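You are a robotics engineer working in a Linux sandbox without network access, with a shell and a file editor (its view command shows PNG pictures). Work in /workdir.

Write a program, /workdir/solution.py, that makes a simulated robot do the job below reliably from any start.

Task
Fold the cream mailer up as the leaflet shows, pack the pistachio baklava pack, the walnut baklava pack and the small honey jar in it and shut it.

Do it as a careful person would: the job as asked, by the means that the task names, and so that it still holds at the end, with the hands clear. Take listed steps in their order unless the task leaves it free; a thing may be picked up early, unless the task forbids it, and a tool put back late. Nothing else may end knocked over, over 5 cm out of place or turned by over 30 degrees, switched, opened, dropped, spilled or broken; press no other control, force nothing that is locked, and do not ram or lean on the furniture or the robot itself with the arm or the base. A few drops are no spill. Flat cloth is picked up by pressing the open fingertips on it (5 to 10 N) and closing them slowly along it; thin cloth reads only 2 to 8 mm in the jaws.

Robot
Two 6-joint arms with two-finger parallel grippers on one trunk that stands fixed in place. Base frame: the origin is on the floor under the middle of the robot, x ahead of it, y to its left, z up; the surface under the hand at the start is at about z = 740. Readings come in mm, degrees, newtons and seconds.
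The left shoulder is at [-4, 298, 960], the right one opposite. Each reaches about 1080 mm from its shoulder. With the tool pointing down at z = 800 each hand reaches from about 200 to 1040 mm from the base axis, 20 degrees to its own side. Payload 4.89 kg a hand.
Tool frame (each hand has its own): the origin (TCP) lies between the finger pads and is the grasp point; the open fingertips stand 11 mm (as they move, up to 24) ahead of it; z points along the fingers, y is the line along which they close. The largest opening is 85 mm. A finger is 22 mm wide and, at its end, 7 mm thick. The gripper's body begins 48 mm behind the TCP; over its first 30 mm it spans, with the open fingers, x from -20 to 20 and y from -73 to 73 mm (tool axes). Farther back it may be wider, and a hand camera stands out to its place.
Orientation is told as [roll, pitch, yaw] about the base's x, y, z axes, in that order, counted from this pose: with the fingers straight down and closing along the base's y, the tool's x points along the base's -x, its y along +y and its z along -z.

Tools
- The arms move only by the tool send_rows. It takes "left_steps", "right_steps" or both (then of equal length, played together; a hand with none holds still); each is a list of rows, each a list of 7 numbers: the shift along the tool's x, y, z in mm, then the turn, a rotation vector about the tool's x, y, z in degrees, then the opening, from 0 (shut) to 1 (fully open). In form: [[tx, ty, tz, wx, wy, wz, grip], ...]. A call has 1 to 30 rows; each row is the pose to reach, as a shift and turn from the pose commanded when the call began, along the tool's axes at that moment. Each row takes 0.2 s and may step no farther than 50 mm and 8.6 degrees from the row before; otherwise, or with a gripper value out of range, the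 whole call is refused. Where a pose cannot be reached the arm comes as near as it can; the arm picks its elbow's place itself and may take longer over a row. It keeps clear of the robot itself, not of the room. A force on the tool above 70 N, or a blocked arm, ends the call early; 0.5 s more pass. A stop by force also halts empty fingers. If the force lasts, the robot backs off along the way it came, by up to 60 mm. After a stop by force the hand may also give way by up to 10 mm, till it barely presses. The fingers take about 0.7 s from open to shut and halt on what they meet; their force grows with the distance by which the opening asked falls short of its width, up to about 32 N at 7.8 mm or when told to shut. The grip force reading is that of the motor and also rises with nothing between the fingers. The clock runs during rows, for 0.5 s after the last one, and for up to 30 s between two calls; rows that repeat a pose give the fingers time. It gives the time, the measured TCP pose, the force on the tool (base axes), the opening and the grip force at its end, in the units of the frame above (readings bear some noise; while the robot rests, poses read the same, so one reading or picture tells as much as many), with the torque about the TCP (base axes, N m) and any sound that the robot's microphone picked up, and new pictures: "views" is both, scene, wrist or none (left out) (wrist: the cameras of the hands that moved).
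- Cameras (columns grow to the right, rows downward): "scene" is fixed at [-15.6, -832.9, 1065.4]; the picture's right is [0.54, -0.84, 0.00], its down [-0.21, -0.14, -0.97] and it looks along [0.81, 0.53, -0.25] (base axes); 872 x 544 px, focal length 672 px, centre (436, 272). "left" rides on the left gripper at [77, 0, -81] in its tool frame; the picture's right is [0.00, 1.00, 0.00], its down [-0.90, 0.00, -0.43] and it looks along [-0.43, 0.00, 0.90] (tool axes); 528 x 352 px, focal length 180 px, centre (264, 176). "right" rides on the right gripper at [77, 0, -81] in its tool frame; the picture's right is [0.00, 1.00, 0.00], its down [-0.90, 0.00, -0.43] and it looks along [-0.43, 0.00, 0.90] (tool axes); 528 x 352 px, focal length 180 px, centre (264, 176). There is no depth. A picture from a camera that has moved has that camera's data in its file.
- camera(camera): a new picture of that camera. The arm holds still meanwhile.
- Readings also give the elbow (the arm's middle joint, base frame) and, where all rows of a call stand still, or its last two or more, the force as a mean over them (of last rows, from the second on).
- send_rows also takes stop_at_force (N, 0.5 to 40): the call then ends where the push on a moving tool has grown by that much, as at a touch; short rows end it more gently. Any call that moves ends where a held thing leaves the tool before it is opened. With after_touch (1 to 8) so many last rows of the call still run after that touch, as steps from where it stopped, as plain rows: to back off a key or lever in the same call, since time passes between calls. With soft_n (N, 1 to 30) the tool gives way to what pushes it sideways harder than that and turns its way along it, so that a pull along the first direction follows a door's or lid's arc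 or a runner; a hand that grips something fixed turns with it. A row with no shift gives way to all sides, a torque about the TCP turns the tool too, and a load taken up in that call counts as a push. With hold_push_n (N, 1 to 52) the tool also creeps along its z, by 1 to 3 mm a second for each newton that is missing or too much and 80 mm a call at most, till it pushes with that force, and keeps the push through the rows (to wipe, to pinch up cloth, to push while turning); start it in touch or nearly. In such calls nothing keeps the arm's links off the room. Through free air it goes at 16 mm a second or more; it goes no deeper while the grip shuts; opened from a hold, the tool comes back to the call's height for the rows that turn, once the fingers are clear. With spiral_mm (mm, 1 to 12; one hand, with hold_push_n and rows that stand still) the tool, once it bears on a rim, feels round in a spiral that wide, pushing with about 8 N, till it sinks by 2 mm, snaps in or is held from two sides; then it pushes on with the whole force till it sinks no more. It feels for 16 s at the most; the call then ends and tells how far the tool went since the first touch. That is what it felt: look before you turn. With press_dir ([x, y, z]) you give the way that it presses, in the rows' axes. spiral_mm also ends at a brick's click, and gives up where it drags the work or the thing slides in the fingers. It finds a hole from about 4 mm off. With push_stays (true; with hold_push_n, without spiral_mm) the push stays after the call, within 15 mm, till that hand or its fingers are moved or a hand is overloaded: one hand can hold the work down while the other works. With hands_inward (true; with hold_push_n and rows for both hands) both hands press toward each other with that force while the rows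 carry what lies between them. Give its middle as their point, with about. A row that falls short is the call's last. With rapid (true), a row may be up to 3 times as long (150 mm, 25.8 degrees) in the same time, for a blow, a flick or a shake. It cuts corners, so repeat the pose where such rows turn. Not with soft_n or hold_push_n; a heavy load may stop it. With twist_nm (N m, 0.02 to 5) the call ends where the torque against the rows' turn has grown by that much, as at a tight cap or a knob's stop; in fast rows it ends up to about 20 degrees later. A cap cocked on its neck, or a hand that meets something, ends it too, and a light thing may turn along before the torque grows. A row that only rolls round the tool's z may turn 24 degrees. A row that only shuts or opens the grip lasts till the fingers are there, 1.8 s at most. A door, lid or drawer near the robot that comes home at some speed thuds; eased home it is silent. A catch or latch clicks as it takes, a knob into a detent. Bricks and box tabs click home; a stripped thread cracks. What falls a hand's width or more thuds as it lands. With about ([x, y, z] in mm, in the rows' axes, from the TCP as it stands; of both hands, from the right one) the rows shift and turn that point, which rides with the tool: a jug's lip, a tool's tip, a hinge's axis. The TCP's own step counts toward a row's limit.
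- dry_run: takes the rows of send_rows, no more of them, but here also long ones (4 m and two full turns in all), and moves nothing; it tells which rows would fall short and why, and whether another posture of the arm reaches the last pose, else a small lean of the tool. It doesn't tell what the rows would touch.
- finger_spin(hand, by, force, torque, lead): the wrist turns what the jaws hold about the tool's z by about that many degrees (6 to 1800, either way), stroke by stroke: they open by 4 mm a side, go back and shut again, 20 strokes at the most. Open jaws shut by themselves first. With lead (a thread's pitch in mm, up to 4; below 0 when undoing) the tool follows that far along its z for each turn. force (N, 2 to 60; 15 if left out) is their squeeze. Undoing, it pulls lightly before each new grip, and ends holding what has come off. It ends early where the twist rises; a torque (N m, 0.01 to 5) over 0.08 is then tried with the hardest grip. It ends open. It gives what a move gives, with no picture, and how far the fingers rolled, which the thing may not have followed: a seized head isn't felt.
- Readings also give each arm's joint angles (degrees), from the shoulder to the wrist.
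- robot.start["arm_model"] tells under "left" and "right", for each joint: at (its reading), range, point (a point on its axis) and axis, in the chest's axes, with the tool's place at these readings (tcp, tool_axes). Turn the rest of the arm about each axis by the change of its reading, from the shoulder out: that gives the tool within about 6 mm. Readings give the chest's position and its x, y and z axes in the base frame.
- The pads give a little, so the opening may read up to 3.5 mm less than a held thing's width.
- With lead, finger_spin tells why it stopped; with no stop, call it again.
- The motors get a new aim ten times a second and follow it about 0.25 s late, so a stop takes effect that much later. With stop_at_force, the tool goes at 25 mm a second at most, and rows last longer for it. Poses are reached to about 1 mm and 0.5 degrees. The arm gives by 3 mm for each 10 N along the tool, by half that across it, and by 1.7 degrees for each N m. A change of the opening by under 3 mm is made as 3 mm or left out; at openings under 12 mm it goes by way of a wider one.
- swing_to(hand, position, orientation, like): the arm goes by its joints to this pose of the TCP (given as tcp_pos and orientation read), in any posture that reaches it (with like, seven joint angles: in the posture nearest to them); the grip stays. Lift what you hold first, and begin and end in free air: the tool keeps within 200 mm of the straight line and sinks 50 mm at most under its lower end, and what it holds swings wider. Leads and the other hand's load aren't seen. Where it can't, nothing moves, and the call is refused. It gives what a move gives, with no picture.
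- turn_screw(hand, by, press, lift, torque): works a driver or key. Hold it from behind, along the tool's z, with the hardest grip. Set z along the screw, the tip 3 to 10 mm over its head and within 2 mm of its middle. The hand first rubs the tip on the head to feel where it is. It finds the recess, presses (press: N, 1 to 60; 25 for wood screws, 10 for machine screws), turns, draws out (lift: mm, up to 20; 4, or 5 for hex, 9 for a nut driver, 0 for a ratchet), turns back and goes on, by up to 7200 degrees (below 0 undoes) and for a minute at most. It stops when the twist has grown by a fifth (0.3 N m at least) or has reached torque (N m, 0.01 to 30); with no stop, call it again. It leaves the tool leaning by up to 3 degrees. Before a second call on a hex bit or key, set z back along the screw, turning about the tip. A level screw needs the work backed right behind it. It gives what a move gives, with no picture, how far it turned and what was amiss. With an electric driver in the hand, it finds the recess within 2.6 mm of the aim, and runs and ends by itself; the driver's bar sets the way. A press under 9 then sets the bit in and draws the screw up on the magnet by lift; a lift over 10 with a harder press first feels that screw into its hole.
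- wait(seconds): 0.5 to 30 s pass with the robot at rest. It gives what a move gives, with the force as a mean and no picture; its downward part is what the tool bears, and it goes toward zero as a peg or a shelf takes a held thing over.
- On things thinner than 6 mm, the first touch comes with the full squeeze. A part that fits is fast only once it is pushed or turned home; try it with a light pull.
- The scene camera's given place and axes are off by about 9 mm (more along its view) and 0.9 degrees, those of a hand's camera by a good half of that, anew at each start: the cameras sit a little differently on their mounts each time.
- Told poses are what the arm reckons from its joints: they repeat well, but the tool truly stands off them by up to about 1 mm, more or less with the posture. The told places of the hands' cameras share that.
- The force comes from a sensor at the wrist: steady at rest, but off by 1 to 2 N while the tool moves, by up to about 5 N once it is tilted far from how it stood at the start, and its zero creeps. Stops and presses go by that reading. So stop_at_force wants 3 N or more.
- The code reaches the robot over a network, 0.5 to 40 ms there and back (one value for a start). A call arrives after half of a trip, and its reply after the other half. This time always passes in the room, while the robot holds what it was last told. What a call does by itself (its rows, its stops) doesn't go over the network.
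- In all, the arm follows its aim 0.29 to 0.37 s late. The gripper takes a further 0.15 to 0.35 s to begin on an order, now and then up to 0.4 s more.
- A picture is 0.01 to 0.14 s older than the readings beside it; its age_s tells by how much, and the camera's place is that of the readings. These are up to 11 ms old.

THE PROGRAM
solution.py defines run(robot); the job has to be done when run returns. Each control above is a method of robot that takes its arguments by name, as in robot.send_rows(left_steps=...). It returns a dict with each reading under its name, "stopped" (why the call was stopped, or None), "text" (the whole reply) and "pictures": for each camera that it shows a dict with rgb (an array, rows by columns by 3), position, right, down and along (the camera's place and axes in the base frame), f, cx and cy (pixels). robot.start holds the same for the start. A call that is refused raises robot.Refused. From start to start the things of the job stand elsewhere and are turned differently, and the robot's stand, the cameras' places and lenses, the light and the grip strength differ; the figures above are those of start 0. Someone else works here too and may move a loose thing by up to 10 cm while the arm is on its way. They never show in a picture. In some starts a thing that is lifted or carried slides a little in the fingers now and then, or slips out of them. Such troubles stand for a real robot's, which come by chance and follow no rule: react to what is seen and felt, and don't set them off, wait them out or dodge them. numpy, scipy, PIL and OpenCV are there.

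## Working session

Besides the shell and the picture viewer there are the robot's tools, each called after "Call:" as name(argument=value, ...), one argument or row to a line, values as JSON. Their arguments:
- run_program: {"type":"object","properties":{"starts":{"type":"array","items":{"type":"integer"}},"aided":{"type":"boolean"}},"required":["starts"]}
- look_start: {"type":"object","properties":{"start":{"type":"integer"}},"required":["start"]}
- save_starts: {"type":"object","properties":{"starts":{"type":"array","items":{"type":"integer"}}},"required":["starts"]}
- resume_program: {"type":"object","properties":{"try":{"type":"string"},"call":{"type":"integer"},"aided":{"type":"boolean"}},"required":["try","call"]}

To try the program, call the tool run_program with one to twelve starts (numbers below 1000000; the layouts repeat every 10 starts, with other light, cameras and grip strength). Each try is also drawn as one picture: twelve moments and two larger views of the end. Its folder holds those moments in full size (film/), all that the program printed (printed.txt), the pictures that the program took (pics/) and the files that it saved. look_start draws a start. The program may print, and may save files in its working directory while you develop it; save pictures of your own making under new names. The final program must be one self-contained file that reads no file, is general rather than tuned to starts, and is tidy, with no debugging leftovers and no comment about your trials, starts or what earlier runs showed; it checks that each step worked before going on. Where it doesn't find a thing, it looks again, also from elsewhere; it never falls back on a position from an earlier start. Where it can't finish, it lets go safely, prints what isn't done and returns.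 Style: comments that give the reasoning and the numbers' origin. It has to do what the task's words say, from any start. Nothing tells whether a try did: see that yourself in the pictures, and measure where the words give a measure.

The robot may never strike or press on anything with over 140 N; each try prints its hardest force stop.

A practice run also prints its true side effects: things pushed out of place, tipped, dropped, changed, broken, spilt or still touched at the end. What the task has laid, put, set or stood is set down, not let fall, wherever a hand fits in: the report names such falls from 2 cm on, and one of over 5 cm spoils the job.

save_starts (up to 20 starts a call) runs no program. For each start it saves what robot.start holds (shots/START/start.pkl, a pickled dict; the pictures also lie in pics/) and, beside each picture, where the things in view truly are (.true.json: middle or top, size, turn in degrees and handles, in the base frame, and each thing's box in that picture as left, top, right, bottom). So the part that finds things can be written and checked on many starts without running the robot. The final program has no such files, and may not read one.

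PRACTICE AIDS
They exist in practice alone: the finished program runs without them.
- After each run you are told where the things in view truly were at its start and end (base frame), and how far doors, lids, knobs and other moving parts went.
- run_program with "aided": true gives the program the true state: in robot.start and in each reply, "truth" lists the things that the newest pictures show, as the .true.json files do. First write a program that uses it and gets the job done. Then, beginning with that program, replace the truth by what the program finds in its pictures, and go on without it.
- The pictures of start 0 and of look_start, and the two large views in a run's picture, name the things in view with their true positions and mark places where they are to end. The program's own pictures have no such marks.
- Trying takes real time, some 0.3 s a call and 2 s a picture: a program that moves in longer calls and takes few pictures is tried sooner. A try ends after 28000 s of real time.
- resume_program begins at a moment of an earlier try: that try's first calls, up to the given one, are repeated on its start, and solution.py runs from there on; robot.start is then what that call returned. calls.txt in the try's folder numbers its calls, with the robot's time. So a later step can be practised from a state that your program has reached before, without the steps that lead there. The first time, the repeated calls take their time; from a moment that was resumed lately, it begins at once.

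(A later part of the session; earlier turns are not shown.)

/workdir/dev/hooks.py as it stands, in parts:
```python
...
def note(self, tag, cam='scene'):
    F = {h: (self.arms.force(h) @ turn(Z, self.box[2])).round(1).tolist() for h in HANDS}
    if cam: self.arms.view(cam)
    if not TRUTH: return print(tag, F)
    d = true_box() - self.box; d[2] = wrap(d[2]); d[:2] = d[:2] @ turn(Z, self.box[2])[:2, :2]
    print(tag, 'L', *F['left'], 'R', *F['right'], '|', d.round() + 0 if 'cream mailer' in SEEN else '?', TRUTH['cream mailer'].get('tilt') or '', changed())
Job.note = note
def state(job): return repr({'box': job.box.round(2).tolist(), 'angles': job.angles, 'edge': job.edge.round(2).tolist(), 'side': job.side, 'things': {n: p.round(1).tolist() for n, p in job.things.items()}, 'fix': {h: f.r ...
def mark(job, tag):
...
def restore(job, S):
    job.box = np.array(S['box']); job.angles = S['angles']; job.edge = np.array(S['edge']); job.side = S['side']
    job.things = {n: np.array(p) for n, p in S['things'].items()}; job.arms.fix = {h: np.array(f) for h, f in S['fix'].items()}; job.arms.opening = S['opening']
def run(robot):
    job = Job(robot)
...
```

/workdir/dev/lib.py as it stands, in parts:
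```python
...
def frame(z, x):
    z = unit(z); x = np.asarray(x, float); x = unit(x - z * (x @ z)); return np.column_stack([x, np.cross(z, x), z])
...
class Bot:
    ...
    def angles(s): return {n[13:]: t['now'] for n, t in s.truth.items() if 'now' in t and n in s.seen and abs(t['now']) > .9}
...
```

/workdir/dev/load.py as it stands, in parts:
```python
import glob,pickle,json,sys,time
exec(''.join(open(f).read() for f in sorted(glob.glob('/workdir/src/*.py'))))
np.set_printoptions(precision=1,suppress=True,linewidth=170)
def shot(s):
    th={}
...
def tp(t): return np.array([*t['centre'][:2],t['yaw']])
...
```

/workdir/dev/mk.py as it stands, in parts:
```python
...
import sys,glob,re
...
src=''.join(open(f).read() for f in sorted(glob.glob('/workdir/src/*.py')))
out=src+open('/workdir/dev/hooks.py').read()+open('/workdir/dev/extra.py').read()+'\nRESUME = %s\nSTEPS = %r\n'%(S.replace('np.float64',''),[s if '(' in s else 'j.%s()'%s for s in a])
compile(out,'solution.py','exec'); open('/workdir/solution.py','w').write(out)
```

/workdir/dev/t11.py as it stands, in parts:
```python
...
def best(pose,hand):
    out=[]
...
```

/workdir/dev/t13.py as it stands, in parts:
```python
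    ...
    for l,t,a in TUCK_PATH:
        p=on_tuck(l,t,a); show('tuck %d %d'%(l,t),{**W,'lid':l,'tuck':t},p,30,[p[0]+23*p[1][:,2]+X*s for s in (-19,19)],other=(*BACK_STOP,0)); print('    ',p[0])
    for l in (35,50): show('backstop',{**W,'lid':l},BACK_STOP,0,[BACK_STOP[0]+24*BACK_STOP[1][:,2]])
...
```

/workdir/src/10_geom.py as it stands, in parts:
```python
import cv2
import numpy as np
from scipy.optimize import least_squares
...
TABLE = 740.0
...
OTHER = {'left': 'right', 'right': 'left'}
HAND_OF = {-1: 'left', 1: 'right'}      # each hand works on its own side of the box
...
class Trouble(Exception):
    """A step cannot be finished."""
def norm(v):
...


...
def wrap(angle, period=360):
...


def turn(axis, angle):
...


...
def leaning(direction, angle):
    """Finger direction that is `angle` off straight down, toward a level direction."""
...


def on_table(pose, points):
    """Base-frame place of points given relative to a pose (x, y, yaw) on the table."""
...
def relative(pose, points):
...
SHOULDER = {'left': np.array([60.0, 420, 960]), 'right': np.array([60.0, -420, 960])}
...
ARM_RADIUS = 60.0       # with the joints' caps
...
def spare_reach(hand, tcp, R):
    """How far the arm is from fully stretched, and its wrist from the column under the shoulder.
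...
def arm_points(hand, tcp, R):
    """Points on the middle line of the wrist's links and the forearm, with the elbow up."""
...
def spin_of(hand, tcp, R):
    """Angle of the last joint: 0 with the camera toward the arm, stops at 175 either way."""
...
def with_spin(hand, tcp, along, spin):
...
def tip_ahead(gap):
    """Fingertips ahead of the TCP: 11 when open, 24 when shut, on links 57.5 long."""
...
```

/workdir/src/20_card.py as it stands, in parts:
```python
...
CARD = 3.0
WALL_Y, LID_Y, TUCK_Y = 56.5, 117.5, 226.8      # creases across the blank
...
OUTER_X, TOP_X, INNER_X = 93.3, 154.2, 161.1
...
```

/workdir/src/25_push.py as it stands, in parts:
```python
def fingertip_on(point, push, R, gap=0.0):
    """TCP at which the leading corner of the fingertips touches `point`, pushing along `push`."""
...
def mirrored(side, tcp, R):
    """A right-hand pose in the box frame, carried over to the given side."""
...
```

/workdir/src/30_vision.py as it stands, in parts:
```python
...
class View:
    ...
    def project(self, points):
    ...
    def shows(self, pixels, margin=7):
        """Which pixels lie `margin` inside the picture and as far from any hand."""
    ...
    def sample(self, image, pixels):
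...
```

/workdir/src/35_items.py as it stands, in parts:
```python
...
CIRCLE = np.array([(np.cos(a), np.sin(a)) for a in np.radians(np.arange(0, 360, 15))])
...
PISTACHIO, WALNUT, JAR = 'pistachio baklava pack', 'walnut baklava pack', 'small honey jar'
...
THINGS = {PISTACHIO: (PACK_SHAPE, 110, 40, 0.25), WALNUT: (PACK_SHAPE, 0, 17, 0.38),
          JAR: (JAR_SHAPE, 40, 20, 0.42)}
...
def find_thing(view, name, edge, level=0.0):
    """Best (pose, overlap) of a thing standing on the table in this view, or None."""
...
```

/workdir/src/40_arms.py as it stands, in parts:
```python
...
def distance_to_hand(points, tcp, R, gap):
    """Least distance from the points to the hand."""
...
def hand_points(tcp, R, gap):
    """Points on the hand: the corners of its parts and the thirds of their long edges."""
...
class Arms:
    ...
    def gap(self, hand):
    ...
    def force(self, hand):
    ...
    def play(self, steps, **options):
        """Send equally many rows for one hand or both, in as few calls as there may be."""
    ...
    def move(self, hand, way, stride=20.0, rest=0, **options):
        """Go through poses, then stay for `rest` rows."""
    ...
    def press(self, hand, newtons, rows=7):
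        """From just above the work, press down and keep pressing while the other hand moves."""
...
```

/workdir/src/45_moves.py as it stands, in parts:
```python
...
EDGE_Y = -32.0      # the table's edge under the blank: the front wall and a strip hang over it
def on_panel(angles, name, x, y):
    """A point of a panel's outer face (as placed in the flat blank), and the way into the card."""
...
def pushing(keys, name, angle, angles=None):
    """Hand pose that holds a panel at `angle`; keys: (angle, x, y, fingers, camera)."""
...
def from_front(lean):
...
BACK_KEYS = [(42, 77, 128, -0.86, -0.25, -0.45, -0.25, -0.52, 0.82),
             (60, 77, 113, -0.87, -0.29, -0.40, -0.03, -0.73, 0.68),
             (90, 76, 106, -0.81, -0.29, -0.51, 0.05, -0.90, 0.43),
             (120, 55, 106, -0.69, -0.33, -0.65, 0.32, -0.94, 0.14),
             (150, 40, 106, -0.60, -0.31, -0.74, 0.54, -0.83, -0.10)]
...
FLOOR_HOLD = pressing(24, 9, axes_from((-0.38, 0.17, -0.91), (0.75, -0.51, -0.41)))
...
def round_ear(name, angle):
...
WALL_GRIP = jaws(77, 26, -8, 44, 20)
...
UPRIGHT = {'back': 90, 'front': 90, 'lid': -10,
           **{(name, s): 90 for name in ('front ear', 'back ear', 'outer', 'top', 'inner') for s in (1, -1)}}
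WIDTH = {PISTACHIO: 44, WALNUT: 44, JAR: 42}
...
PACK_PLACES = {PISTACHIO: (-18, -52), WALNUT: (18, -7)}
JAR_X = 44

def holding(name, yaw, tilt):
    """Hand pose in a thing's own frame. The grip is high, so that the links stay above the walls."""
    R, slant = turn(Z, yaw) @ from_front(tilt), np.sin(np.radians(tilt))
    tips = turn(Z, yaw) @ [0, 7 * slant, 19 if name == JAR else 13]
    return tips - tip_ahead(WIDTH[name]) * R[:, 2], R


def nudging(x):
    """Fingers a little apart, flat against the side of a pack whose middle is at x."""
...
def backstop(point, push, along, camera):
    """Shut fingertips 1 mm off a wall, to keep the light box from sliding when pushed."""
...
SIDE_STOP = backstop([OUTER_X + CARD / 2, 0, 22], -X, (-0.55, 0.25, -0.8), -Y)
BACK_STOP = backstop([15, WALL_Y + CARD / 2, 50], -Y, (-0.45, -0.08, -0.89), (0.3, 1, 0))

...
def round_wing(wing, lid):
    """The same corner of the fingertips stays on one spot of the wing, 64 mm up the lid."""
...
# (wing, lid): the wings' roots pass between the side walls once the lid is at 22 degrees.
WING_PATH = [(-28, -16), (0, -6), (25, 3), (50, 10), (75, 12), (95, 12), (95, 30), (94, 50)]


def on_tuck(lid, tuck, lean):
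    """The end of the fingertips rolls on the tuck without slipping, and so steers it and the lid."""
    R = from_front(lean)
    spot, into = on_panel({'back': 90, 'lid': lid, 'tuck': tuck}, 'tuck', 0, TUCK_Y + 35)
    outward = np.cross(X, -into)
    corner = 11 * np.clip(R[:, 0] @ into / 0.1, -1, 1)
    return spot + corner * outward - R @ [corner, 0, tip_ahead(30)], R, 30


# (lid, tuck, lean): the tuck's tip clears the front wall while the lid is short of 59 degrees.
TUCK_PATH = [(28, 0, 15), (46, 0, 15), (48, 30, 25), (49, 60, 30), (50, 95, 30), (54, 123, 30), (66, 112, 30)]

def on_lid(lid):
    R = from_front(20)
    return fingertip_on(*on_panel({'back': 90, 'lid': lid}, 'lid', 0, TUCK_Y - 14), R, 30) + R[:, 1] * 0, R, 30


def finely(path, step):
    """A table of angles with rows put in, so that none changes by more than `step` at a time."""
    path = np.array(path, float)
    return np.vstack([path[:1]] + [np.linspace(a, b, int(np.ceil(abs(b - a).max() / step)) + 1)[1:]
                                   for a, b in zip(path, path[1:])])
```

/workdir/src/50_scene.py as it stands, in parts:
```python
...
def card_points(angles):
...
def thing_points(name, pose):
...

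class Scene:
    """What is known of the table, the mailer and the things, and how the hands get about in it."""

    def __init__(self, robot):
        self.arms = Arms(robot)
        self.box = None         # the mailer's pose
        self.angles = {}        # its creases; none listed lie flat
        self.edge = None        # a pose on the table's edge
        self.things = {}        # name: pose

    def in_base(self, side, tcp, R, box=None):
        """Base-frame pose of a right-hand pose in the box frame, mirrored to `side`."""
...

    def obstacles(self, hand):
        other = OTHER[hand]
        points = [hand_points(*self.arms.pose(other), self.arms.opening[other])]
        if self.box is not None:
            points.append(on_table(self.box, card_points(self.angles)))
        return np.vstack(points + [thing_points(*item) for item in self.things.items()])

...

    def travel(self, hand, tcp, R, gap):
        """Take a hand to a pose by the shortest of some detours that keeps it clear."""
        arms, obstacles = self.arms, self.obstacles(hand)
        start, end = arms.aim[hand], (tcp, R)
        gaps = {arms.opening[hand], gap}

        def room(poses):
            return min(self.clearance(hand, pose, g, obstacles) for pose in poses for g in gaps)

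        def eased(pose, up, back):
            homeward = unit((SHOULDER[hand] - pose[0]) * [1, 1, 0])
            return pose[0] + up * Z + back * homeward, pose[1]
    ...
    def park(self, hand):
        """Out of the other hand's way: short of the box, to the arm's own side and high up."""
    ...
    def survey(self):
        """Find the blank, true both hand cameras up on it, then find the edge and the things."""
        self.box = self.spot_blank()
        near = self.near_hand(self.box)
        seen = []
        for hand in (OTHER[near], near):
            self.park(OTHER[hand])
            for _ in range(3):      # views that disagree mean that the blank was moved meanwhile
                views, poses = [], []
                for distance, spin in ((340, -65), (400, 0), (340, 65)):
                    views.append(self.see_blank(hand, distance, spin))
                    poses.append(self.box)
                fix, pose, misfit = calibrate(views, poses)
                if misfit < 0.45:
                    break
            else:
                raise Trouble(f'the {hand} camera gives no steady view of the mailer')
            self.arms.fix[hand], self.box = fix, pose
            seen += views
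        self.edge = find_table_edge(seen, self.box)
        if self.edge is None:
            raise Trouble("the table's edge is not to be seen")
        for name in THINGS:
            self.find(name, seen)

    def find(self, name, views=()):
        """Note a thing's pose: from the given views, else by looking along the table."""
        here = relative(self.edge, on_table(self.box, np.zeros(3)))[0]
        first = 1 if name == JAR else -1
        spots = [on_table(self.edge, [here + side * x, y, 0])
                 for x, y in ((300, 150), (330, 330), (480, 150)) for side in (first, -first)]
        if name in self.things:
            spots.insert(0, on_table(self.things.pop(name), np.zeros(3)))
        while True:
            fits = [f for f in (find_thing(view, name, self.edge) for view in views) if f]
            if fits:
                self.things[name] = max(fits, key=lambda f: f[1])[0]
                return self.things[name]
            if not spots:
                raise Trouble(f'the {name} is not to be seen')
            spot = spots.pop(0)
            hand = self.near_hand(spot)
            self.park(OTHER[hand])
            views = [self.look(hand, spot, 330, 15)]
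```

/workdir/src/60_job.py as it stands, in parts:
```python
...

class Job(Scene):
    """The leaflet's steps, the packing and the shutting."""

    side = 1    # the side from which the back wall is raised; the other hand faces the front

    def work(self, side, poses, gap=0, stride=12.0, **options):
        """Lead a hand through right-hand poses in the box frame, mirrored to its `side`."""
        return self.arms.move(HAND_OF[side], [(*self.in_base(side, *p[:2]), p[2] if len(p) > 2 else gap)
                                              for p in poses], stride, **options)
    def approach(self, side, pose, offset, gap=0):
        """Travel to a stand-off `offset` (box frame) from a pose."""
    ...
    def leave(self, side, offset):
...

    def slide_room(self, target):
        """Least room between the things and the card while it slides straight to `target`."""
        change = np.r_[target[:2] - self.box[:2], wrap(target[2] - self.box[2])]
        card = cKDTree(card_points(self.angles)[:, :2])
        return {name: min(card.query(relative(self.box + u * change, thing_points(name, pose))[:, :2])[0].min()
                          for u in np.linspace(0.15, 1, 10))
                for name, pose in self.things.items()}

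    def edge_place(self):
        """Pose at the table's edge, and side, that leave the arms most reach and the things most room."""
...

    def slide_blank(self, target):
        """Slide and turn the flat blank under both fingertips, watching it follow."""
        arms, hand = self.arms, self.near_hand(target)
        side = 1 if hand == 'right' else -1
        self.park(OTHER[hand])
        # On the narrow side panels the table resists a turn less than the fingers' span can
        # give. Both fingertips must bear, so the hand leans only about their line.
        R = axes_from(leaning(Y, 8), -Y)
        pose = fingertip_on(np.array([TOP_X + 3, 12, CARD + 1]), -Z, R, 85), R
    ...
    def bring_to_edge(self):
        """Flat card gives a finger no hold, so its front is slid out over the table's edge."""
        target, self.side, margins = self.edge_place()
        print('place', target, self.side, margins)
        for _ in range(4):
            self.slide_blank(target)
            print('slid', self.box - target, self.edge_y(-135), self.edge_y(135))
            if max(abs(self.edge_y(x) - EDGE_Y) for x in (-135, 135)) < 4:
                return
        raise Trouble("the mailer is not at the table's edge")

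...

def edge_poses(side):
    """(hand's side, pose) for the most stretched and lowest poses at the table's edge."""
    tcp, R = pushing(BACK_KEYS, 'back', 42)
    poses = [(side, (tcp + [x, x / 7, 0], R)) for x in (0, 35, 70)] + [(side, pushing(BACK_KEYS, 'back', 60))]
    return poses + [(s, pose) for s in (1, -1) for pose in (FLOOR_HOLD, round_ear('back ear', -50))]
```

```bash
cd /workdir && python3 - <<'EOF'
s=open('src/45_moves.py').read()
s=s.replace("WING_PATH = [(-28, -16),","WING_PATH = [(-38, -16),")
s=s.replace("(54, 123, 30), (66, 112, 30)]","(54, 123, 30), (68, 110, 30)]")
s=s.replace(", R, 30) + R[:, 1] * 0, R, 30",", R, 30), R, 30")
s=s.replace('''def holding(name, yaw, tilt):
    """Hand pose in a thing's own frame. The grip is high, so that the links stay above the walls."""
    R, slant = turn(Z, yaw) @ from_front(tilt), np.sin(np.radians(tilt))
    tips = turn(Z, yaw) @ [0, 7 * slant, 19 if name == JAR else 13]
    return tips - tip_ahead(WIDTH[name]) * R[:, 2], R
''','''def holding(name, pose, tilt, level=0.0):
    """Base-frame hand pose round a thing; the fingers close along the pose's x and lean toward its y.

    The grip is high on the thing, so that the fingers' links stay above the box's walls.
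    """
    R = turn(Z, pose[2]) @ from_front(tilt)
    tips = on_table(pose, [0, 7 * np.sin(np.radians(tilt)), level + (19 if name == JAR else 13)])
    return tips - tip_ahead(WIDTH[name]) * R[:, 2], R
''')
open('src/45_moves.py','w').write(s)

s=open('src/50_scene.py').read()
a=s.index("    def obstacles(self, hand):"); b=s.index("    def travel(self")
s=s[:a]+'''    def standing(self, card=None, without=None):
        """Points on the things and on the mailer (or on `card` in its stead)."""
        if card is None:
            card = [] if self.box is None else on_table(self.box, card_points(self.angles))
        return np.vstack([np.reshape(card, (-1, 3))] + [thing_points(name, pose) for name, pose in self.things.items()
                                                        if name != without])

    def clearance(self, hand, pose, gap, obstacles):
        """Room round the hand, its load and its arm at a pose; below 0 where the arm cannot reach it."""
        points, rooms = hand_points(*pose, gap), [arm_room(hand, pose, obstacles)]
        if self.arms.load[hand] is not None:
            load = pose[0] + self.arms.load[hand] @ pose[1].T
            points, rooms = np.vstack([points, load]), rooms + [obstacles.query(load)[0].min()]
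        over = points[:, 2] - TABLE
        if self.edge is not None:
            over = np.maximum(over, -relative(self.edge, points)[:, 1])
        return min(*rooms, distance_to_hand(obstacles.data, *pose, gap), over.min(), 4 * spare_reach(hand, *pose))

'''+s[b:]
s=s.replace('''        arms, obstacles = self.arms, self.obstacles(hand)
''','''        arms, other = self.arms, OTHER[hand]
        obstacles = cKDTree(np.vstack([self.standing(), hand_points(*arms.pose(other), arms.opening[other])]))
''')
s=s.replace('''class Scene:''','''def arm_room(hand, pose, obstacles):
    return min(obstacles.query(arm_points(hand, *pose), distance_upper_bound=200)[0].min(), 200) - ARM_RADIUS


def first(pair):
    return pair[0]


class Scene:''')
s=s.replace("        self.things = {}        # name: pose\n","        self.things = {}        # name: pose, while it stands on the table\n        self.surveyed = []      # views of the table before anything was moved\n")
s=s.replace("        seen = []\n        for hand in (OTHER","        seen = self.surveyed\n        for hand in (OTHER")
s=s.replace("        first = 1 if name == JAR else -1\n","        likely = 1 if name == JAR else -1\n").replace("for side in (first, -first)]","for side in (likely, -likely)]")
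open('src/50_scene.py','w').write(s)

open('src/55_carry.py','w').write('''

# ---------------------------------------------------------------- carrying things

TILTS = (0, 10, 20, 28, 35)     # leaning adds reach; beyond 35 degrees the hand meets the front wall
STAND_OFF = 100                 # from here a thing shows whole between the open fingers


def best_way(there, back):
    """(margin, hand, hand pose at one place, at the other) for the hand and tilt that suit both best."""
    return max(((min(there[key][0], back[key][0]) - 0.3 * key[1], key[0], there[key][1], back[key][1])
                for key in there if key in back), key=first)


class Carrier(Scene):
    """Picking things up and setting them down."""

    def margin(self, hand, pose, obstacles):
        """How well a gripping pose suits the arm, in mm; the fingers' own room counts fivefold."""
        tcp, R = pose
        margin = min(spare_reach(hand, tcp, R), spare_reach(hand, tcp + 90 * Z, R), 160 - abs(spin_of(hand, tcp, R)), 70)
        if margin > 0 and obstacles is not None:
            margin = min(margin, arm_room(hand, pose, obstacles), 5 * distance_to_hand(obstacles.data, *pose, 64))
        return margin - 0.02 * abs(spin_of(hand, tcp, R))

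    def ways(self, name, poses, tilts, level=0.0, obstacles=None):
        """(hand, tilt): (margin, hand pose), for the best of some poses."""
        return {(hand, tilt): max(((self.margin(hand, grip, obstacles), grip)
                                   for grip in (holding(name, pose, tilt, level) for pose in poses)), key=first)
                for hand in HANDS for tilt in tilts}

    def ways_on_table(self, name, pose, card=None):
        yaws = range(0, 360, 30) if name == JAR else (90, 270)      # a pack fits the jaws only across
        return self.ways(name, [pose + [0, 0, yaw] for yaw in yaws], TILTS, 0, cKDTree(self.standing(card, name)))

    def ways_in_box(self, name, box, side):
        """Packs go in lengthwise from front to back, leaning away from the lid; the jar is held across."""
        x, yaws, tilts = (JAR_X, (90, 270), TILTS[:2]) if name == JAR else (PACK_PLACES[name][0], (0,), TILTS)
        spot = on_table(box, [side * x, 0, 0])[:2]
        return self.ways(name, [np.r_[spot, box[2] + yaw] for yaw in yaws], tilts, CARD)

    def bare(self, points):
        """Whether the survey's pictures show nothing but table at these points."""
        for view in sorted(self.surveyed, key=lambda view: norm(view.eye - points.mean(0))):
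            if view.shows(view.project(points), 2).all():
                return looks_like_table(view, points, self.edge)
        return False

    def draw_aside(self, name, goal):
        """Slide a thing that cannot be gripped to where it can, with the fingertips on its top."""
        pose, height = self.things[name], THINGS[name][0][:, 2].max()
        obstacles = cKDTree(self.standing(without=name))
        shifts = [np.r_[turn(Z, a)[:2, 0] * d, 0] for d in (40, 75, 110, 150, 200) for a in range(0, 360, 30)]

        def free(shift):
            swept = np.vstack([thing_points(name, pose + u * shift) for u in (0.4, 0.7, 1)])
            return obstacles.query(swept)[0].min() > 10 and relative(self.edge, swept)[:, 1].min() > 10

        margin, shift = max(((min(best_way(self.ways_on_table(name, pose + shift), goal)[0], 35) - 0.03 * norm(shift), shift)
                             for shift in shifts if free(shift)), key=first, default=(-1, None))
        top, options = on_table(pose, height * Z), []
        for hand in HANDS:
            for lean, spin in product((10, 25, 40, 55), (0, 90, -90)):
                R = with_spin(hand, top, leaning(top - SHOULDER[hand], lean), spin)
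                tcp = fingertip_on(top, -Z, R)
                if margin > 0:
                    room = min(self.clearance(hand, (tcp + by, R), 0, obstacles) for by in (0 * Z, 40 * Z, shift))
                    options.append((min(room, 20) - 0.05 * lean, hand, tcp, R))
        room, hand, tcp, R = max(options, key=first, default=(-1, None, None, None))
        if room < 0:
            raise Trouble(f'the {name} is out of reach')
        print('  draw', name, hand, shift, margin, room)
        self.park(OTHER[hand])
        self.travel(hand, tcp + 35 * Z, R, 0)
        self.arms.move(hand, [(tcp + 2 * Z, R)], 15)
        self.arms.press(hand, 5)
        self.arms.move(hand, [(self.arms.aim[hand][0] + shift, R)], 8, 2, hold_push_n=5, press_dir=(R.T @ -Z).tolist())
        self.arms.shift(hand, 40 * Z)
        self.things[name] = pose + shift
        self.find(name)

    def holds(self, hand, name):
        return -6 < self.arms.gap(hand) - WIDTH[name] < 4

    def pick_up(self, name, goal):
        """Grip a thing and lift it; gives the hand, and its pose for setting the thing down."""
        arms = self.arms
        for _ in range(6):
            margin, hand, (tcp, R), place = best_way(self.ways_on_table(name, self.things[name]), goal)
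            print('  pick', name, hand, margin, R[:, 2])
            if margin < -4:
                self.draw_aside(name, goal)
                continue
            self.park(OTHER[hand])
            self.travel(hand, tcp - STAND_OFF * R[:, 2], R, 85)
            before, seen = self.things[name], find_thing(arms.view(hand), name, self.edge)
            if seen is None:
                self.find(name)
                continue
            self.things[name] = pose = seen[0]
            change = np.r_[pose[:2] - before[:2], 0 if name == JAR else wrap(pose[2] - before[2], 180)]
            print('  seen', seen, change)
            if norm(change) > 10:       # moved meanwhile: the grip has to be chosen anew
                continue
            tcp = on_table(before * [1, 1, 0] + change, relative(before * [1, 1, 0], tcp))
            R = turn(Z, change[2]) @ R
            if arms.move(hand, [(tcp - 45 * R[:, 2], R, 64)], 25)['stopped'] is None \\
                    and arms.move(hand, [(tcp, R)], 5, stop_at_force=8)['stopped'] is None:
                arms.move(hand, [(tcp, R, WIDTH[name] - 6)], rest=3)
                print('  gap', arms.gap(hand), arms.readings[hand + '_finger_force'])
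                if self.holds(hand, name):
                    arms.load[hand] = (thing_points(name, pose) - tcp) @ R
                    arms.move(hand, [(tcp + 8 * Z, R), (tcp + 45 * Z, R)], 12, rest=2)
                    if self.holds(hand, name):
                        del self.things[name]
                        return hand, place
            self.let_go(hand, 64)
            self.find(name)
        raise Trouble(f'the {name} cannot be picked up')

    def let_go(self, hand, gap):
        self.arms.load[hand] = None
        self.arms.move(hand, [(*self.arms.aim[hand], gap)], rest=2)
        self.arms.shift(hand, 75 * Z)

    def set_down(self, hand, name, tcp, R, over):
        """Carry a thing to `over` mm above its place and lower it till it stands; False if it slipped out."""
        arms = self.arms
        self.travel(hand, tcp + over * Z, R, arms.opening[hand])
        if self.holds(hand, name):
            arms.move(hand, [(tcp + 22 * Z, R)], 12)
        if self.holds(hand, name):
            arms.move(hand, [(tcp - 3 * Z, R)], 4, stop_at_force=4)
            print('  down', arms.pose(hand)[0] - tcp, arms.force(hand))
        held = self.holds(hand, name)
        self.let_go(hand, WIDTH[name] + 7)
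        return held
''')
s=open('src/10_geom.py').read()
s=s.replace("import cv2\n","from itertools import product\n\nimport cv2\n",1)
open('src/10_geom.py','w').write(s)

s=open('src/35_items.py').read()
s+='''

def looks_like_table(view, points, edge):
    """Whether the picture has the table's own tint and about its brightness at all these points."""
    rgb = np.log(cv2.GaussianBlur(view.rgb, (0, 0), 1.2) + 12)
    middle = relative(edge, points.mean(0))[0]
    around = view.project(on_table(edge, [(middle + x, y, 0) for x in range(-200, 201, 20) for y in range(20, 300, 20)]))
    table = np.median(view.sample(rgb, around[view.shows(around, 1)][None])[0], axis=0)
    change = view.sample(rgb, view.project(points)[None])[0] - table
    return np.ptp(change, axis=1).max() < 0.2 and -0.7 < change.mean(1).min() and change.mean(1).max() < 0.45
'''
open('src/35_items.py','w').write(s)

s=open('src/60_job.py').read()
s=s.replace("class Job(Scene):","class Job(Carrier):")
a=s.index("    def slide_room(self"); b=s.index("    def slide_blank(self")
s=s[:a]+'''    def choose_place(self, places, poses, start, angles):
        """The (place, side) that leaves the arms most reach and the things most room.

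        `places` are (pose, cost), `poses` gives the hands' poses there for a side. Also gives the
        points low over the table that the card and the hands will sweep.
        """
        things = cKDTree(np.vstack([thing_points(*item) for item in self.things.items()])[:, :2])
        card, options = card_points(angles), []
        card = card[card[:, 2] < 50][::3]
        for (place, cost), side in product(places, poses):
            grips = [(HAND_OF[s], self.in_base(s, *pose[:2], place)) for s, pose in poses[side]]
            spare = min(spare_reach(hand, *pose) for hand, pose in grips)
            if spare > -20:
                hands = np.vstack([hand_points(*pose, 0) for _, pose in grips])
                swept = np.vstack([hands[hands[:, 2] < TABLE + 50]] + [on_table(p, card) for p in glide(start, place, 8)[1:]])[:, :2]
                room = min(things.query(swept, distance_upper_bound=40)[0].min(), 40)
                options.append((min(spare, 50) + 0.2 * min(spare, 90) + 0.3 * room - cost, place, side, swept, spare, room))
        if not options:
            raise Trouble('the arms reach no place to work at')
        print('place', max(options, key=first)[1:3], max(options, key=first)[4:])
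        return max(options, key=first)[1:4]

    def choose_places(self):
        """Where to fold (at the table's edge) and where to pack and shut (wholly on the table)."""
        def by_edge(x, y, yaw=0):
            return np.r_[on_table(self.edge, [x, y, 0])[:2], self.edge[2] + yaw]

        here = relative(self.edge, on_table(self.box, np.zeros(3)))[0]
        places = [(by_edge(here + x, -EDGE_Y), 0.01 * abs(x)) for x in range(-200, 201, 10)]
        self.folding_place, self.side, swept = self.choose_place(places, {s: folding_poses(s) for s in HAND_OF}, self.box, {})
        here = relative(self.edge, on_table(self.folding_place, np.zeros(3)))[0]
        places = [(by_edge(here + x, 20 + abs(turn(Z, yaw)[1]) @ [OUTER_X, WALL_Y, 0], yaw), 0.03 * abs(x) + 0.1 * abs(yaw))
                  for x in range(-60, 61, 20) for yaw in range(-50, 51, 5)]
        self.packing_place, _, more = self.choose_place(places, {self.side: packing_poses(self.side)}, self.folding_place, UPRIGHT)
        self.swept = cKDTree(np.vstack([swept, more]))

    def readiness(self, name, pose):
        """The least margin for leaving a thing at a pose until it is packed."""
        box = self.packing_place
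        room = self.swept.query(thing_points(name, pose)[:, :2])[0].min()
        if room < 12:
            return -1
        return best_way(self.ways_on_table(name, pose, on_table(box, card_points(UPRIGHT))),
                        self.ways_in_box(name, box, self.side))[0]

    def ready_place(self, name):
        """A free spot beside the work, well within the reach of a hand that can also bring the thing there."""
        spots = [on_table(self.folding_place, [x, y, 0]) for x in range(-460, 461, 20) for y in range(20, 281, 20)]
        others = cKDTree(self.standing(without=name)[:, :2])
        radius = np.linalg.norm(THINGS[name][0][:, :2], axis=1).max()
        spots = [p for p in spots if self.swept.query(p[:2])[0] > radius + 25 and others.query(p[:2])[0] > radius + 35
                 and relative(self.edge, p)[1] > radius + 20]

        def merit(spot):        # hands reach best between 450 and 750 mm from their shoulders
            off = min(abs(norm((spot - SHOULDER[hand])[:2]) - 600) for hand in HANDS)
            return -max(off, 150) - 0.3 * norm(spot[:2] - self.packing_place[:2])

        now = self.ways_on_table(name, self.things[name])
        hand = max(now, key=lambda key: now[key][0])[0]
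        for spot in sorted(spots, key=merit, reverse=True):
            if self.bare(spot + np.vstack([np.c_[CIRCLE * r, 0 * CIRCLE[:, 0]] for r in np.arange(10, radius + 40, 12)])):
                pose = np.r_[spot[:2], np.degrees(np.arctan2(*(spot - SHOULDER[hand])[1::-1]))]
                goal = self.ways_on_table(name, pose)
                if max(way[0] for key, way in goal.items() if key[0] == hand) > 25 and self.readiness(name, pose) > 25:
                    return pose, goal
        raise Trouble(f'there is no place to put the {name} ready')

    def put_things_ready(self):
        """While the card still lies flat, move what is in its way or would be cut off by the upright lid."""
        for name in THINGS:
            for _ in range(3):
                print('ready?', name, self.readiness(name, self.things[name]))
                if self.readiness(name, self.things[name]) > 12:
                    break
                pose, goal = self.ready_place(name)
                print('  to', pose, relative(self.folding_place, on_table(pose, 0 * Z)))
                hand, place = self.pick_up(name, goal)
                self.set_down(hand, name, *place, 45)
                self.things[name] = pose
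                self.find(name, [self.arms.view(hand)])

'''+s[b:]
s=s.replace('''        target, self.side, margins = self.edge_place()
        print('place', target, self.side, margins)
''','''        target = self.folding_place
''')
a=s.index("\n\ndef edge_poses(side):")
s=s[:a]+'''
    # ------------------------------------------------------------ packing

    def move_box(self):
        """Draw the box by a side wall from the table's edge to where it is packed."""
        hand = HAND_OF[self.side]
        self.park(OTHER[hand])
        self.approach(self.side, WALL_GRIP, 60 * Z, WALL_GRIP[2])
        self.work(self.side, [WALL_GRIP, (*WALL_GRIP[:2], 4)], stride=15, rest=4)
        way = [self.in_base(self.side, *WALL_GRIP[:2], box) for box in glide(self.box, self.packing_place, 10)]
        self.arms.move(hand, way, 8, rest=2)
        self.box = self.packing_place
        self.let_go(hand, WALL_GRIP[2])

    def nudge(self, start, end):
        side = self.side
        entry = nudging(start + 7)
        self.approach(side, entry, 65 * Z, entry[2])
        self.work(side, [entry], stride=12)
        self.work(side, [nudging(end)], stride=5, rest=2)
        self.note('nudged')
        self.work(side, [nudging(end + 4)])
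        self.leave(side, 70 * Z)

    def pack(self, name):
        hand, place = self.pick_up(name, self.ways_in_box(name, self.box, self.side))
        self.set_down(hand, name, *place, 80)
        self.note('set')
        if name != JAR:
            self.park(HAND_OF[-self.side])
            self.nudge(*PACK_PLACES[name])

    # ------------------------------------------------------------ steps 6 and 7: wings, tuck and lid

    def fold_wings(self):
        """Both wings at once, so that their pushes cancel, and on with the lid till the walls keep them in."""
        path = [round_wing(*row) for row in finely(WING_PATH, 6)]
        for side in HAND_OF:
            self.approach(side, path[0], [55, 5, 25])
            self.work(side, path[:1])

        def both(poses):
            self.arms.play({hand: [(*self.in_base(side, *pose), 0) for pose in poses] for side, hand in HAND_OF.items()})

        for k in range(1, len(path), 5):
            both(path[k:k + 5] + path[k:k + 5][-1:])
            self.note('wing %s' % finely(WING_PATH, 6)[min(k + 4, len(path) - 1)])
        tcp, R = path[-1]
        both([(tcp + x * (X + Z / 3), R) for x in (3, 6, 10, 20, 40, 60)])
        self.note('let go')
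        self.angles.update({'lid': 45, ('wing', 1): 88, ('wing', -1): 88})

    def tuck_in(self):
        side = self.side
        self.approach(side, BACK_STOP, [10, 25, 25])
        self.work(side, [BACK_STOP], rest=1)
        self.note('backstop')
        rows = finely(TUCK_PATH, 6)
        path = [on_tuck(*row) for row in rows]
        self.approach(-side, path[0], 10 * Z, 30)
        for k in range(0, len(path), 4):
            self.work(-side, path[k:k + 4], rest=1)
            self.note('tuck %s' % rows[min(k + 3, len(path) - 1)])
        tcp, R, _ = path[-1]
        self.work(-side, [(tcp - y * Y, R) for y in (5, 10, 15, 25)] + [(tcp - 25 * Y + 50 * Z, R)], 30)
        self.note('off')
        self.leave(side, [20, 30, 60])

    def press_lid(self):
        side = -self.side
        self.work(side, [on_lid(55)], stride=20)
        self.work(side, [on_lid(a) for a in np.linspace(58, 90, 12)], rest=1)
        self.note('down')
        print(self.arms.press(HAND_OF[side], 10, 10).get('heard'))
        self.note('pressed')
        self.leave(side, 60 * Z)
        self.note('free')


def glide(start, end, count):
    """Poses on the table along a straight slide."""
    return start + np.outer(np.linspace(0, 1, count), np.r_[end[:2] - start[:2], wrap(end[2] - start[2])])


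def folding_poses(side):
    """(hand's side, pose) for the most stretched and lowest poses at the table's edge."""
    tcp, R = pushing(BACK_KEYS, 'back', 42)
    poses = [(side, (tcp + [x, x / 7, 0], R)) for x in (0, 35, 70)] + [(side, pushing(BACK_KEYS, 'back', 60))]
    return poses + [(s, pose) for s in (1, -1) for pose in (FLOOR_HOLD, round_ear('back ear', -50))]


def packing_poses(side):
    """The same for packing and shutting."""
    poses = [(side, pose) for pose in (WALL_GRIP, nudging(-52), BACK_STOP)]
    poses += [(-side, pose) for pose in (SIDE_STOP, on_tuck(*TUCK_PATH[0]), on_tuck(*TUCK_PATH[2]), on_lid(60))]
    return poses + [(s, round_wing(*WING_PATH[k])) for s in (1, -1) for k in (0, 4)]
'''
open('src/60_job.py','w').write(s)
s=open('dev/hooks.py').read()
s=s.replace("'opening': {h: float(g)","'places': [p.round(2).tolist() for p in (getattr(job, 'folding_place', job.box), getattr(job, 'packing_place', job.box))], 'opening': {h: float(g)")
s=s.replace("job.arms.opening = S['opening']","job.arms.opening = S['opening']\n    if 'places' in S: job.folding_place, job.packing_place = map(np.array, S['places'])")
open('dev/hooks.py','w').write(s)
EOF
cat > dev/t14.py <<'EOF'
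exec(open('/workdir/dev/load.py').read())
class R0: start=None
for s in range(10):
    st,th=shot(s); R0.start=st; j=Job(R0); j.box=tp(th['cream mailer']); j.things={n:tp(th[n]) for n in THINGS}
    j.edge=np.array([585,-277,-135.]) if j.box[1]<0 else np.array([660,270,-90.])
    j.bare=lambda p:True
    t=time.time(); print('layout',s); j.choose_places(); print('   t',round(time.time()-t,1))
    for n in THINGS:
        r=j.readiness(n,j.things[n]); line='   %s %.0f'%(n[:4],r)
        if r<=12:
            pose,goal=j.ready_place(n); w=best_way(j.ways_on_table(n,j.things[n]),goal)
            line+=' -> %s box %s | %s %.0f later %.0f'%(pose,relative(j.folding_place,on_table(pose,0*Z))[:2],w[1],w[0],j.readiness(n,pose)); j.things[n]=pose
        print(line)
    print('   t',round(time.time()-t,1))
EOF
python3 dev/t14.py
```

```text
layout 0
place (array([ 618.2, -289.1, -135. ]), 1) (27.12570031195628, 40)
place (array([ 684. , -326.5, -115. ]), 1) (-14.734281192157141, 40)
   t 0.5
   pist 59
   waln -9 -> [ 646.5 -656.8  -22. ] box [240. 280.] | right 6 later 70
   smal 69
   t 0.7
layout 1
place (array([ 584. , -323.3, -135. ]), 1) (32.89982735171611, np.float64(22.097637833243052))
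place (array([ 678. , -332.5, -115. ]), 1) (-15.780273114451916, 40)
   t 0.4
   pist -7 -> [ 626.4 -648.5  -22. ] box [200. 260.] | right 62 later 70
   waln -5 -> [ 442.6 -662.7  -32.4] box [340. 140.] | right 56 later 70
   smal 69
   t 0.7
layout 2
place (array([692., 137., -90.]), 1) (61.44462527539258, np.float64(5.587974006878329))
place (array([ 751.8,   77. , -100. ]), 1) (82.76300084762067, 40)
   t 1.0
   pist -1 -> [ 752.  -183.   -41.1] box [320.  60.] | left 63 later 66
   waln 70
   smal -17 -> [ 712.  -263.    13.5] box [400.  20.] | right 59 later 69
   t 1.5
layout 3
place (array([ 596.1, -311.1, -135. ]), 1) (31.157045562032977, np.float64(12.95179068020263))
place (array([ 690.2, -320.3, -115. ]), 1) (-13.717737037745223, 40)
   t 0.4
   pist -6 -> [ 638.6 -636.4  -20.5] box [200. 260.] | right 40 later 70
   waln -16 -> [ 454.7 -650.5  -30.3] box [340. 140.] | right -16 later 70
   smal 69
   t 0.7
layout 4
place (array([ 588.2, -319.1, -135. ]), 1) (32.33286699504947, np.float64(2.8944941379330573))
place (array([ 682.3, -328.2, -115. ]), 1) (-15.02856612667074, 40)
   t 0.4
   pist -12 -> [ 673.1 -630.2  -18.9] box [160. 280.] | right 52 later 70
   waln -9 -> [ 588.2 -715.   -29.2] box [280. 280.] | right 11 later 70
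   smal -1 -> [ 475.1 -630.2  -26.9] box [300. 140.] | right 70 later 69
   t 1.0
layout 5
place (array([ 593.8, -313.5, -135. ]), 1) (31.521565121388107, np.float64(6.106315532733305))
place (array([ 687.8, -322.7, -115. ]), 1) (-14.093432090017586, 40)
   t 0.4
   pist 0 -> [ 607.9 -667.   -24.3] box [240. 260.] | right 63 later 70
   waln -6 -> [ 438.2 -667.   -33.2] box [360. 140.] | right 34 later 70
   smal -1 -> [ 565.5 -737.7  -32.2] box [320. 280.] | right 70 later 69
   t 1.0
layout 6
place (array([692., 158., -90.]), -1) (53.727685815495875, np.float64(11.098048289390338))
place (array([736.5, 158. , -90. ]), -1) (54.93974826546548, 40)
   t 1.0
   pist 66
   waln 68
   smal -1 -> [ 732.  -122.   -38.9] box [280.  40.] | right 70 later 65
   t 1.5
layout 7
place (array([692.,  59., -90.]), 1) (72.21842354316539, np.float64(0.7849172506759566))
place (array([ 751.8,   59. , -100. ]), 1) (91.04457424956172, np.float64(0.1756139825095663))
   t 1.1
   pist 68
   waln 66
   smal -1 -> [ 752. -221.   16.] box [280.  60.] | right 70 later 69
   t 1.7
layout 8
place (array([ 585.6, -321.7, -135. ]), 1) (32.69330043616662, 40)
place (array([ 679.6, -330.9, -115. ]), 1) (-15.495735362024902, 40)
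   t 0.4
   pist -9 -> [ 444.1 -661.1  -32.1] box [340. 140.] | right 17 later 70
   waln -5 -> [ 557.3 -746.   -33.2] box [320. 280.] | right 61 later 70
   smal 69
   t 0.7
layout 9
place (array([692.,  81., -90.]), 1) (71.04050019940894, np.float64(0.05012733651982242))
place (array([ 751.8,   61. , -100. ]), 1) (90.22320210634712, np.float64(0.9629655496471972))
   t 1.0
   pist 67
   waln 69
   smal -1 -> [ 752.  -199.   -41.8] box [280.  60.] | right 70 later 69
   t 1.6
```

```bash
cd /workdir && cat > dev/t15.py <<'EOF'
exec(open('/workdir/dev/load.py').read())
class R0: start=None
st,th=shot(8); R0.start=st; j=Job(R0); j.edge=np.array([585,-277,-135.])
here=relative(j.edge,np.array([590,-317,740]))[0]
for x in (-60,0):
  for yaw in (0,15,30,45):
    box=np.r_[on_table(j.edge,[here+x,20+abs(turn(Z,yaw)[1])@[OUTER_X,WALL_Y,0],0])[:2],-135+yaw]
    P=[(HAND_OF[s],j.in_base(s,*p[:2],box)) for s,p in packing_poses(1)]
    print(x,yaw,[(h[0],round(spare_reach(h,*p)),round(spin_of(h,*p))) for h,p in P])
EOF
python3 dev/t15.py
```

```text
-60 0 [('r', 198, 42), ('r', 316, -43), ('r', 293, -137), ('l', 24, 13), ('l', 20, 3), ('l', 130, 3), ('l', 71, 3), ('r', 156, 27), ('r', 90, 33), ('l', -85, 14), ('l', 4, 15)]
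-60 15 [('r', 208, 21), ('r', 315, -60), ('r', 286, -153), ('l', 65, -6), ('l', -6, -13), ('l', 97, -13), ('l', 42, -13), ('r', 251, 9), ('r', 167, 10), ('l', -30, -6), ('l', 57, -7)]
-60 30 [('r', 229, 2), ('r', 315, -77), ('r', 231, -169), ('l', 102, -24), ('l', -32, -28), ('l', 57, -30), ('l', 12, -29), ('r', 293, -10), ('r', 257, -12), ('l', 27, -25), ('l', 103, -28)]
-60 45 [('r', 256, -15), ('r', 317, -93), ('r', 184, 177), ('l', 133, -42), ('l', -55, -44), ('l', 14, -47), ('l', -17, -45), ('r', 203, -27), ('r', 290, -31), ('l', 84, -42), ('l', 143, -46)]
0 0 [('r', 146, 36), ('r', 271, -48), ('r', 255, -143), ('l', 33, 9), ('l', 12, -1), ('l', 121, -1), ('l', 63, -1), ('r', 126, 17), ('r', 50, 21), ('l', -73, 9), ('l', 16, 10)]
0 15 [('r', 160, 15), ('r', 273, -65), ('r', 316, -159), ('l', 72, -10), ('l', -15, -16), ('l', 85, -17), ('l', 33, -17), ('r', 227, -1), ('r', 139, -1), ('l', -19, -11), ('l', 66, -12)]
0 30 [('r', 184, -3), ('r', 274, -82), ('r', 267, -174), ('l', 106, -28), ('l', -41, -32), ('l', 43, -34), ('l', 1, -33), ('r', 314, -18), ('r', 236, -21), ('l', 36, -29), ('l', 109, -32)]
0 45 [('r', 215, -20), ('r', 273, -98), ('r', 221, 172), ('l', 134, -45), ('l', -66, -48), ('l', -2, -51), ('l', -29, -49), ('r', 225, -34), ('r', 309, -39), ('l', 91, -46), ('l', 145, -50)]
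```

```bash
cd /workdir && python3 - <<'EOF'
s=open('src/45_moves.py').read()
s=s.replace("BACK_STOP = backstop([15, WALL_Y + CARD / 2, 50], -Y, (-0.45, -0.08, -0.89), (0.3, 1, 0))","BACK_STOP = backstop([0, WALL_Y + CARD / 2, 50], -Y, (-0.4, -0.22, -0.89), (0.75, 0.65, 0))")
a=s.index("def on_tuck("); b=s.index("def finely(")
s=s[:a]+'''def from_aside(lean):
    """As from the front, but also pointing inward, which suits the far arm's reach."""
    return turn(X, lean) @ turn(Y, 18) @ from_front(0)


def on_tuck(lid, tuck, lean):
    """The end of the fingertips rolls on the tuck without slipping, and so steers it and the lid."""
    R = from_aside(lean)
    spot, into = on_panel({'back': 90, 'lid': lid, 'tuck': tuck}, 'tuck', 0, TUCK_Y + 35)
    rolled = 11 * np.clip(R[:, 0] @ into / 0.1, -1, 1)
    return fingertip_on(spot + rolled * np.cross(X, -into), into, R), R


# (lid, tuck, lean): the tuck's tip clears the front wall while the lid is short of 59 degrees.
TUCK_PATH = [(32, 0, 18), (46, 0, 20), (48, 30, 25), (49, 60, 30), (50, 95, 30), (54, 123, 30), (68, 110, 30)]


def on_lid(lid):
    R = from_aside(22)
    return fingertip_on(*on_panel({'back': 90, 'lid': lid}, 'lid', 0, TUCK_Y - 14), R), R


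'''+s[b:]
open('src/45_moves.py','w').write(s)
s=open('src/60_job.py').read()
s=s.replace("self.approach(-side, path[0], 10 * Z, 30)","self.approach(-side, path[0], 10 * Z)").replace("tcp, R, _ = path[-1]","tcp, R = path[-1]").replace("[(tcp - 25 * Y + 50 * Z, R)], 30)","[(tcp - 25 * Y + 50 * Z, R)])")
s=s.replace("min(spare, 50) + 0.2 * min(spare, 90) + 0.3 * room - cost","min(spare, 30) + 0.15 * min(spare, 70) + 0.6 * min(room, 25) - cost")
open('src/60_job.py','w').write(s)
s=open('dev/t13.py').read()
s=s.replace("'tuck':t},p,30,[p[0]+23*p[1][:,2]+X*s for s in (-19,19)],other=(*BACK_STOP,0))","'tuck':t},p,0,[p[0]+24*p[1][:,2]],other=(*mirrored(-1,*BACK_STOP),0))")
open('dev/t13.py','w').write(s)
EOF
python3 dev/t15.py; python3 dev/t13.py | grep -E "^(tuck|back|wing -|   )" | head -18; python3 dev/t14.py | grep -v "   t "
```

```text
-60 0 [('r', 198, 42), ('r', 316, -43), ('r', 303, -105), ('l', 24, 13), ('l', 48, 9), ('l', 134, 9), ('l', 83, 8), ('r', 156, 27), ('r', 90, 33), ('l', -85, 14), ('l', 4, 15)]
-60 15 [('r', 208, 21), ('r', 315, -60), ('r', 241, -121), ('l', 65, -6), ('l', 42, -8), ('l', 121, -9), ('l', 73, -8), ('r', 251, 9), ('r', 167, 10), ('l', -30, -6), ('l', 57, -7)]
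-60 30 [('r', 229, 2), ('r', 315, -77), ('r', 187, -135), ('l', 102, -24), ('l', 32, -24), ('l', 99, -25), ('l', 59, -24), ('r', 293, -10), ('r', 257, -12), ('l', 27, -25), ('l', 103, -28)]
-60 45 [('r', 256, -15), ('r', 317, -93), ('r', 144, -148), ('l', 133, -42), ('l', 19, -40), ('l', 70, -41), ('l', 42, -40), ('r', 203, -27), ('r', 290, -31), ('l', 84, -42), ('l', 143, -46)]
0 0 [('r', 146, 36), ('r', 271, -48), ('r', 299, -111), ('l', 33, 9), ('l', 45, 4), ('l', 130, 5), ('l', 79, 4), ('r', 126, 17), ('r', 50, 21), ('l', -73, 9), ('l', 16, 10)]
0 15 [('r', 160, 15), ('r', 273, -65), ('r', 277, -126), ('l', 72, -10), ('l', 37, -12), ('l', 114, -13), ('l', 67, -12), ('r', 227, -1), ('r', 139, -1), ('l', -19, -11), ('l', 66, -12)]
0 30 [('r', 184, -3), ('r', 274, -82), ('r', 223, -139), ('l', 106, -28), ('l', 25, -28), ('l', 89, -29), ('l', 51, -28), ('r', 314, -18), ('r', 236, -21), ('l', 36, -29), ('l', 109, -32)]
0 45 [('r', 215, -20), ('r', 273, -98), ('r', 183, -152), ('l', 134, -45), ('l', 11, -44), ('l', 57, -45), ('l', 32, -43), ('r', 225, -34), ('r', 309, -39), ('l', 91, -46), ('l', 145, -50)]
layout 0
place (array([ 604.1, -303.2, -135. ]), 1) (29.836715233311793, np.float64(25.56286746130414))
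place (array([ 677.3, -348.2, -105. ]), 1) (29.691543931876254, 40)
   pist 52
   waln -9 -> [ 646.5 -656.8  -22. ] box [220. 280.] | right 6 later 70
   smal 68
layout 1
place (array([ 584. , -323.3, -135. ]), 1) (32.89982735171611, np.float64(22.097637833243052))
place (array([ 671.4, -354.1, -105. ]), 1) (28.80297566814886, 40)
   pist -7 -> [ 626.4 -648.5  -22. ] box [200. 260.] | right 62 later 70
   waln -6 -> [ 442.6 -662.7  -32.4] box [340. 140.] | right 56 later 70
   smal 68
layout 2
place (array([692., 137., -90.]), 1) (61.44462527539258, np.float64(5.587974006878329))
place (array([ 765.,   77., -110.]), 1) (57.873387871852856, 40)
   pist -1 -> [ 752.  -183.   -41.1] box [320.  60.] | left 63 later 64
   waln 70
   smal -17 -> [ 712.  -263.    13.5] box [400.  20.] | right 59 later 69
layout 3
place (array([ 603.2, -304.1, -135. ]), 1) (29.98649695937354, np.float64(14.359628251114845))
place (array([ 676.4, -349. , -105. ]), 1) (29.567791127295436, 40)
   pist -5 -> [ 631.5 -643.5  -21.4] box [220. 260.] | right 40 later 70
   waln -16 -> [ 504.2 -685.9  -30.9] box [340. 200.] | right -16 later 70
   smal 68
layout 4
place (array([ 588.2, -319.1, -135. ]), 1) (32.33286699504947, np.float64(2.8944941379330573))
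place (array([ 675.6, -349.9, -105. ]), 1) (29.443131724375462, 40)
   pist -12 -> [ 673.1 -630.2  -18.9] box [160. 280.] | right 52 later 70
   waln -9 -> [ 588.2 -715.   -29.2] box [280. 280.] | right 11 later 70
   smal -1 -> [ 475.1 -630.2  -26.9] box [300. 140.] | right 70 later 68
layout 5
place (array([ 636.2, -271.1, -135. ]), 1) (23.01823006839595, np.float64(25.576429668993367))
place (array([ 681.2, -344.3, -105. ]), 1) (29.189734407212768, 40)
   pist 3 -> [ 607.9 -667.   -24.3] box [300. 260.] | right 63 later 70
   waln -6 -> [ 438.2 -667.   -33.2] box [420. 140.] | right 34 later 70
   smal 68
layout 6
place (array([692., 158., -90.]), -1) (53.727685815495875, np.float64(11.098048289390338))
place (array([736.5, 158. , -90. ]), -1) (96.22497063714945, 40)
   pist 66
   waln 68
   smal -1 -> [ 732.  -122.   -38.9] box [280.  40.] | right 70 later 65
layout 7
place (array([692., 209., -90.]), -1) (42.06775873029426, np.float64(25.367930786447953))
place (array([736.5, 209. , -90. ]), -1) (90.19759656484257, 40)
   pist 68
   waln 66
   smal 68
layout 8
place (array([ 585.6, -321.7, -135. ]), 1) (32.69330043616662, 40)
place (array([ 672.9, -352.5, -105. ]), 1) (29.04619081683154, 40)
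   pist -9 -> [ 444.1 -661.1  -32.1] box [340. 140.] | right 17 later 70
   waln -8 -> [ 557.3 -746.   -33.2] box [320. 280.] | right 61 later 70
   smal 68
layout 9
place (array([692., 271., -90.]), -1) (24.407759560863383, np.float64(20.4144216169067))
place (array([736.5, 251. , -90. ]), -1) (61.201534945071785, np.float64(37.31986911070036))
   pist 67
   waln 69
   smal 68Traceback (most recent call last):
  File "/workdir/dev/t13.py", line 18, in <module>
    show('pack1 tilt %d'%tilt,UPRIGHT,at(PISTACHIO,-18,1,0,tilt),52); show('pack2 tilt %d'%tilt,UPRIGHT,at(WALNUT,18,1,0,tilt),52,extra=T(PISTACHIO,-52,0))
                                      ~~^^^^^^^^^^^^^^^^^^^^^^^^
  File "/workdir/dev/t13.py", line 15, in at
    t,R=holding(name,yaw,tilt); return t+[x,y,3],R
        ~~~~~~~^^^^^^^^^^^^^^^
  File "<string>", line 806, in holding
TypeError: 'int' object is not subscriptable
```

```bash
cd /workdir && sed -i 's/t,R=holding(name,yaw,tilt); return t+\[x,y,3\],R/t,R=holding(name,np.array([x,y,yaw]),tilt,3); return t-TABLE*Z,R/' dev/t13.py && python3 dev/t13.py | grep -E "^(tuck|back|wing -|   )" | head -18; python3 dev/mk.py survey "j.choose_places(); j.put_things_ready()"
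```

```text
wing -38 -16 min 6.0 | inner/('wing', 1) 6 link/('wing', 1) 12 pad/('wing', 1) 15 
tuck 32 0 min 1.3 | back/tuck 10 pad/tuck 14 link/tuck 26 other 67
     [  2.1 -21.7 221.9]
tuck 46 0 min 1.3 | back/tuck 10 pad/tuck 13 link/tuck 27 other 88
     [  0.3 -52.5 199. ]
tuck 48 30 min 1.2 | back/tuck 12 pad/tuck 16 inner/tuck 31 other 101
     [  0.3 -70.1 174.2]
tuck 49 60 min 0.7 | back/tuck 14 pad/tuck 17 inner/tuck 35 other 105
     [  0.3 -73.1 148. ]
tuck 50 95 min 1.9 | back/tuck 14 pad/tuck 15 inner/lid 30 other 96
     [  0.3 -64.4 130.3]
tuck 54 123 min 1.9 | pad/tuck 11 back/tuck 13 inner/lid 17 other 88
     [  0.3 -56.8 119.2]
tuck 68 110 min 1.9 | pad/lid 12 back/tuck 13 back/lid 14 other 101
     [  0.3 -69.3  95.9]
backstop min 0.7 | back/lid 7 link/lid 9 coupler/lid 10 
backstop min 0.7 | back/lid 7 pad/lid 13 link/lid 15 
       [-0.9, -0.1,  0.4],
```

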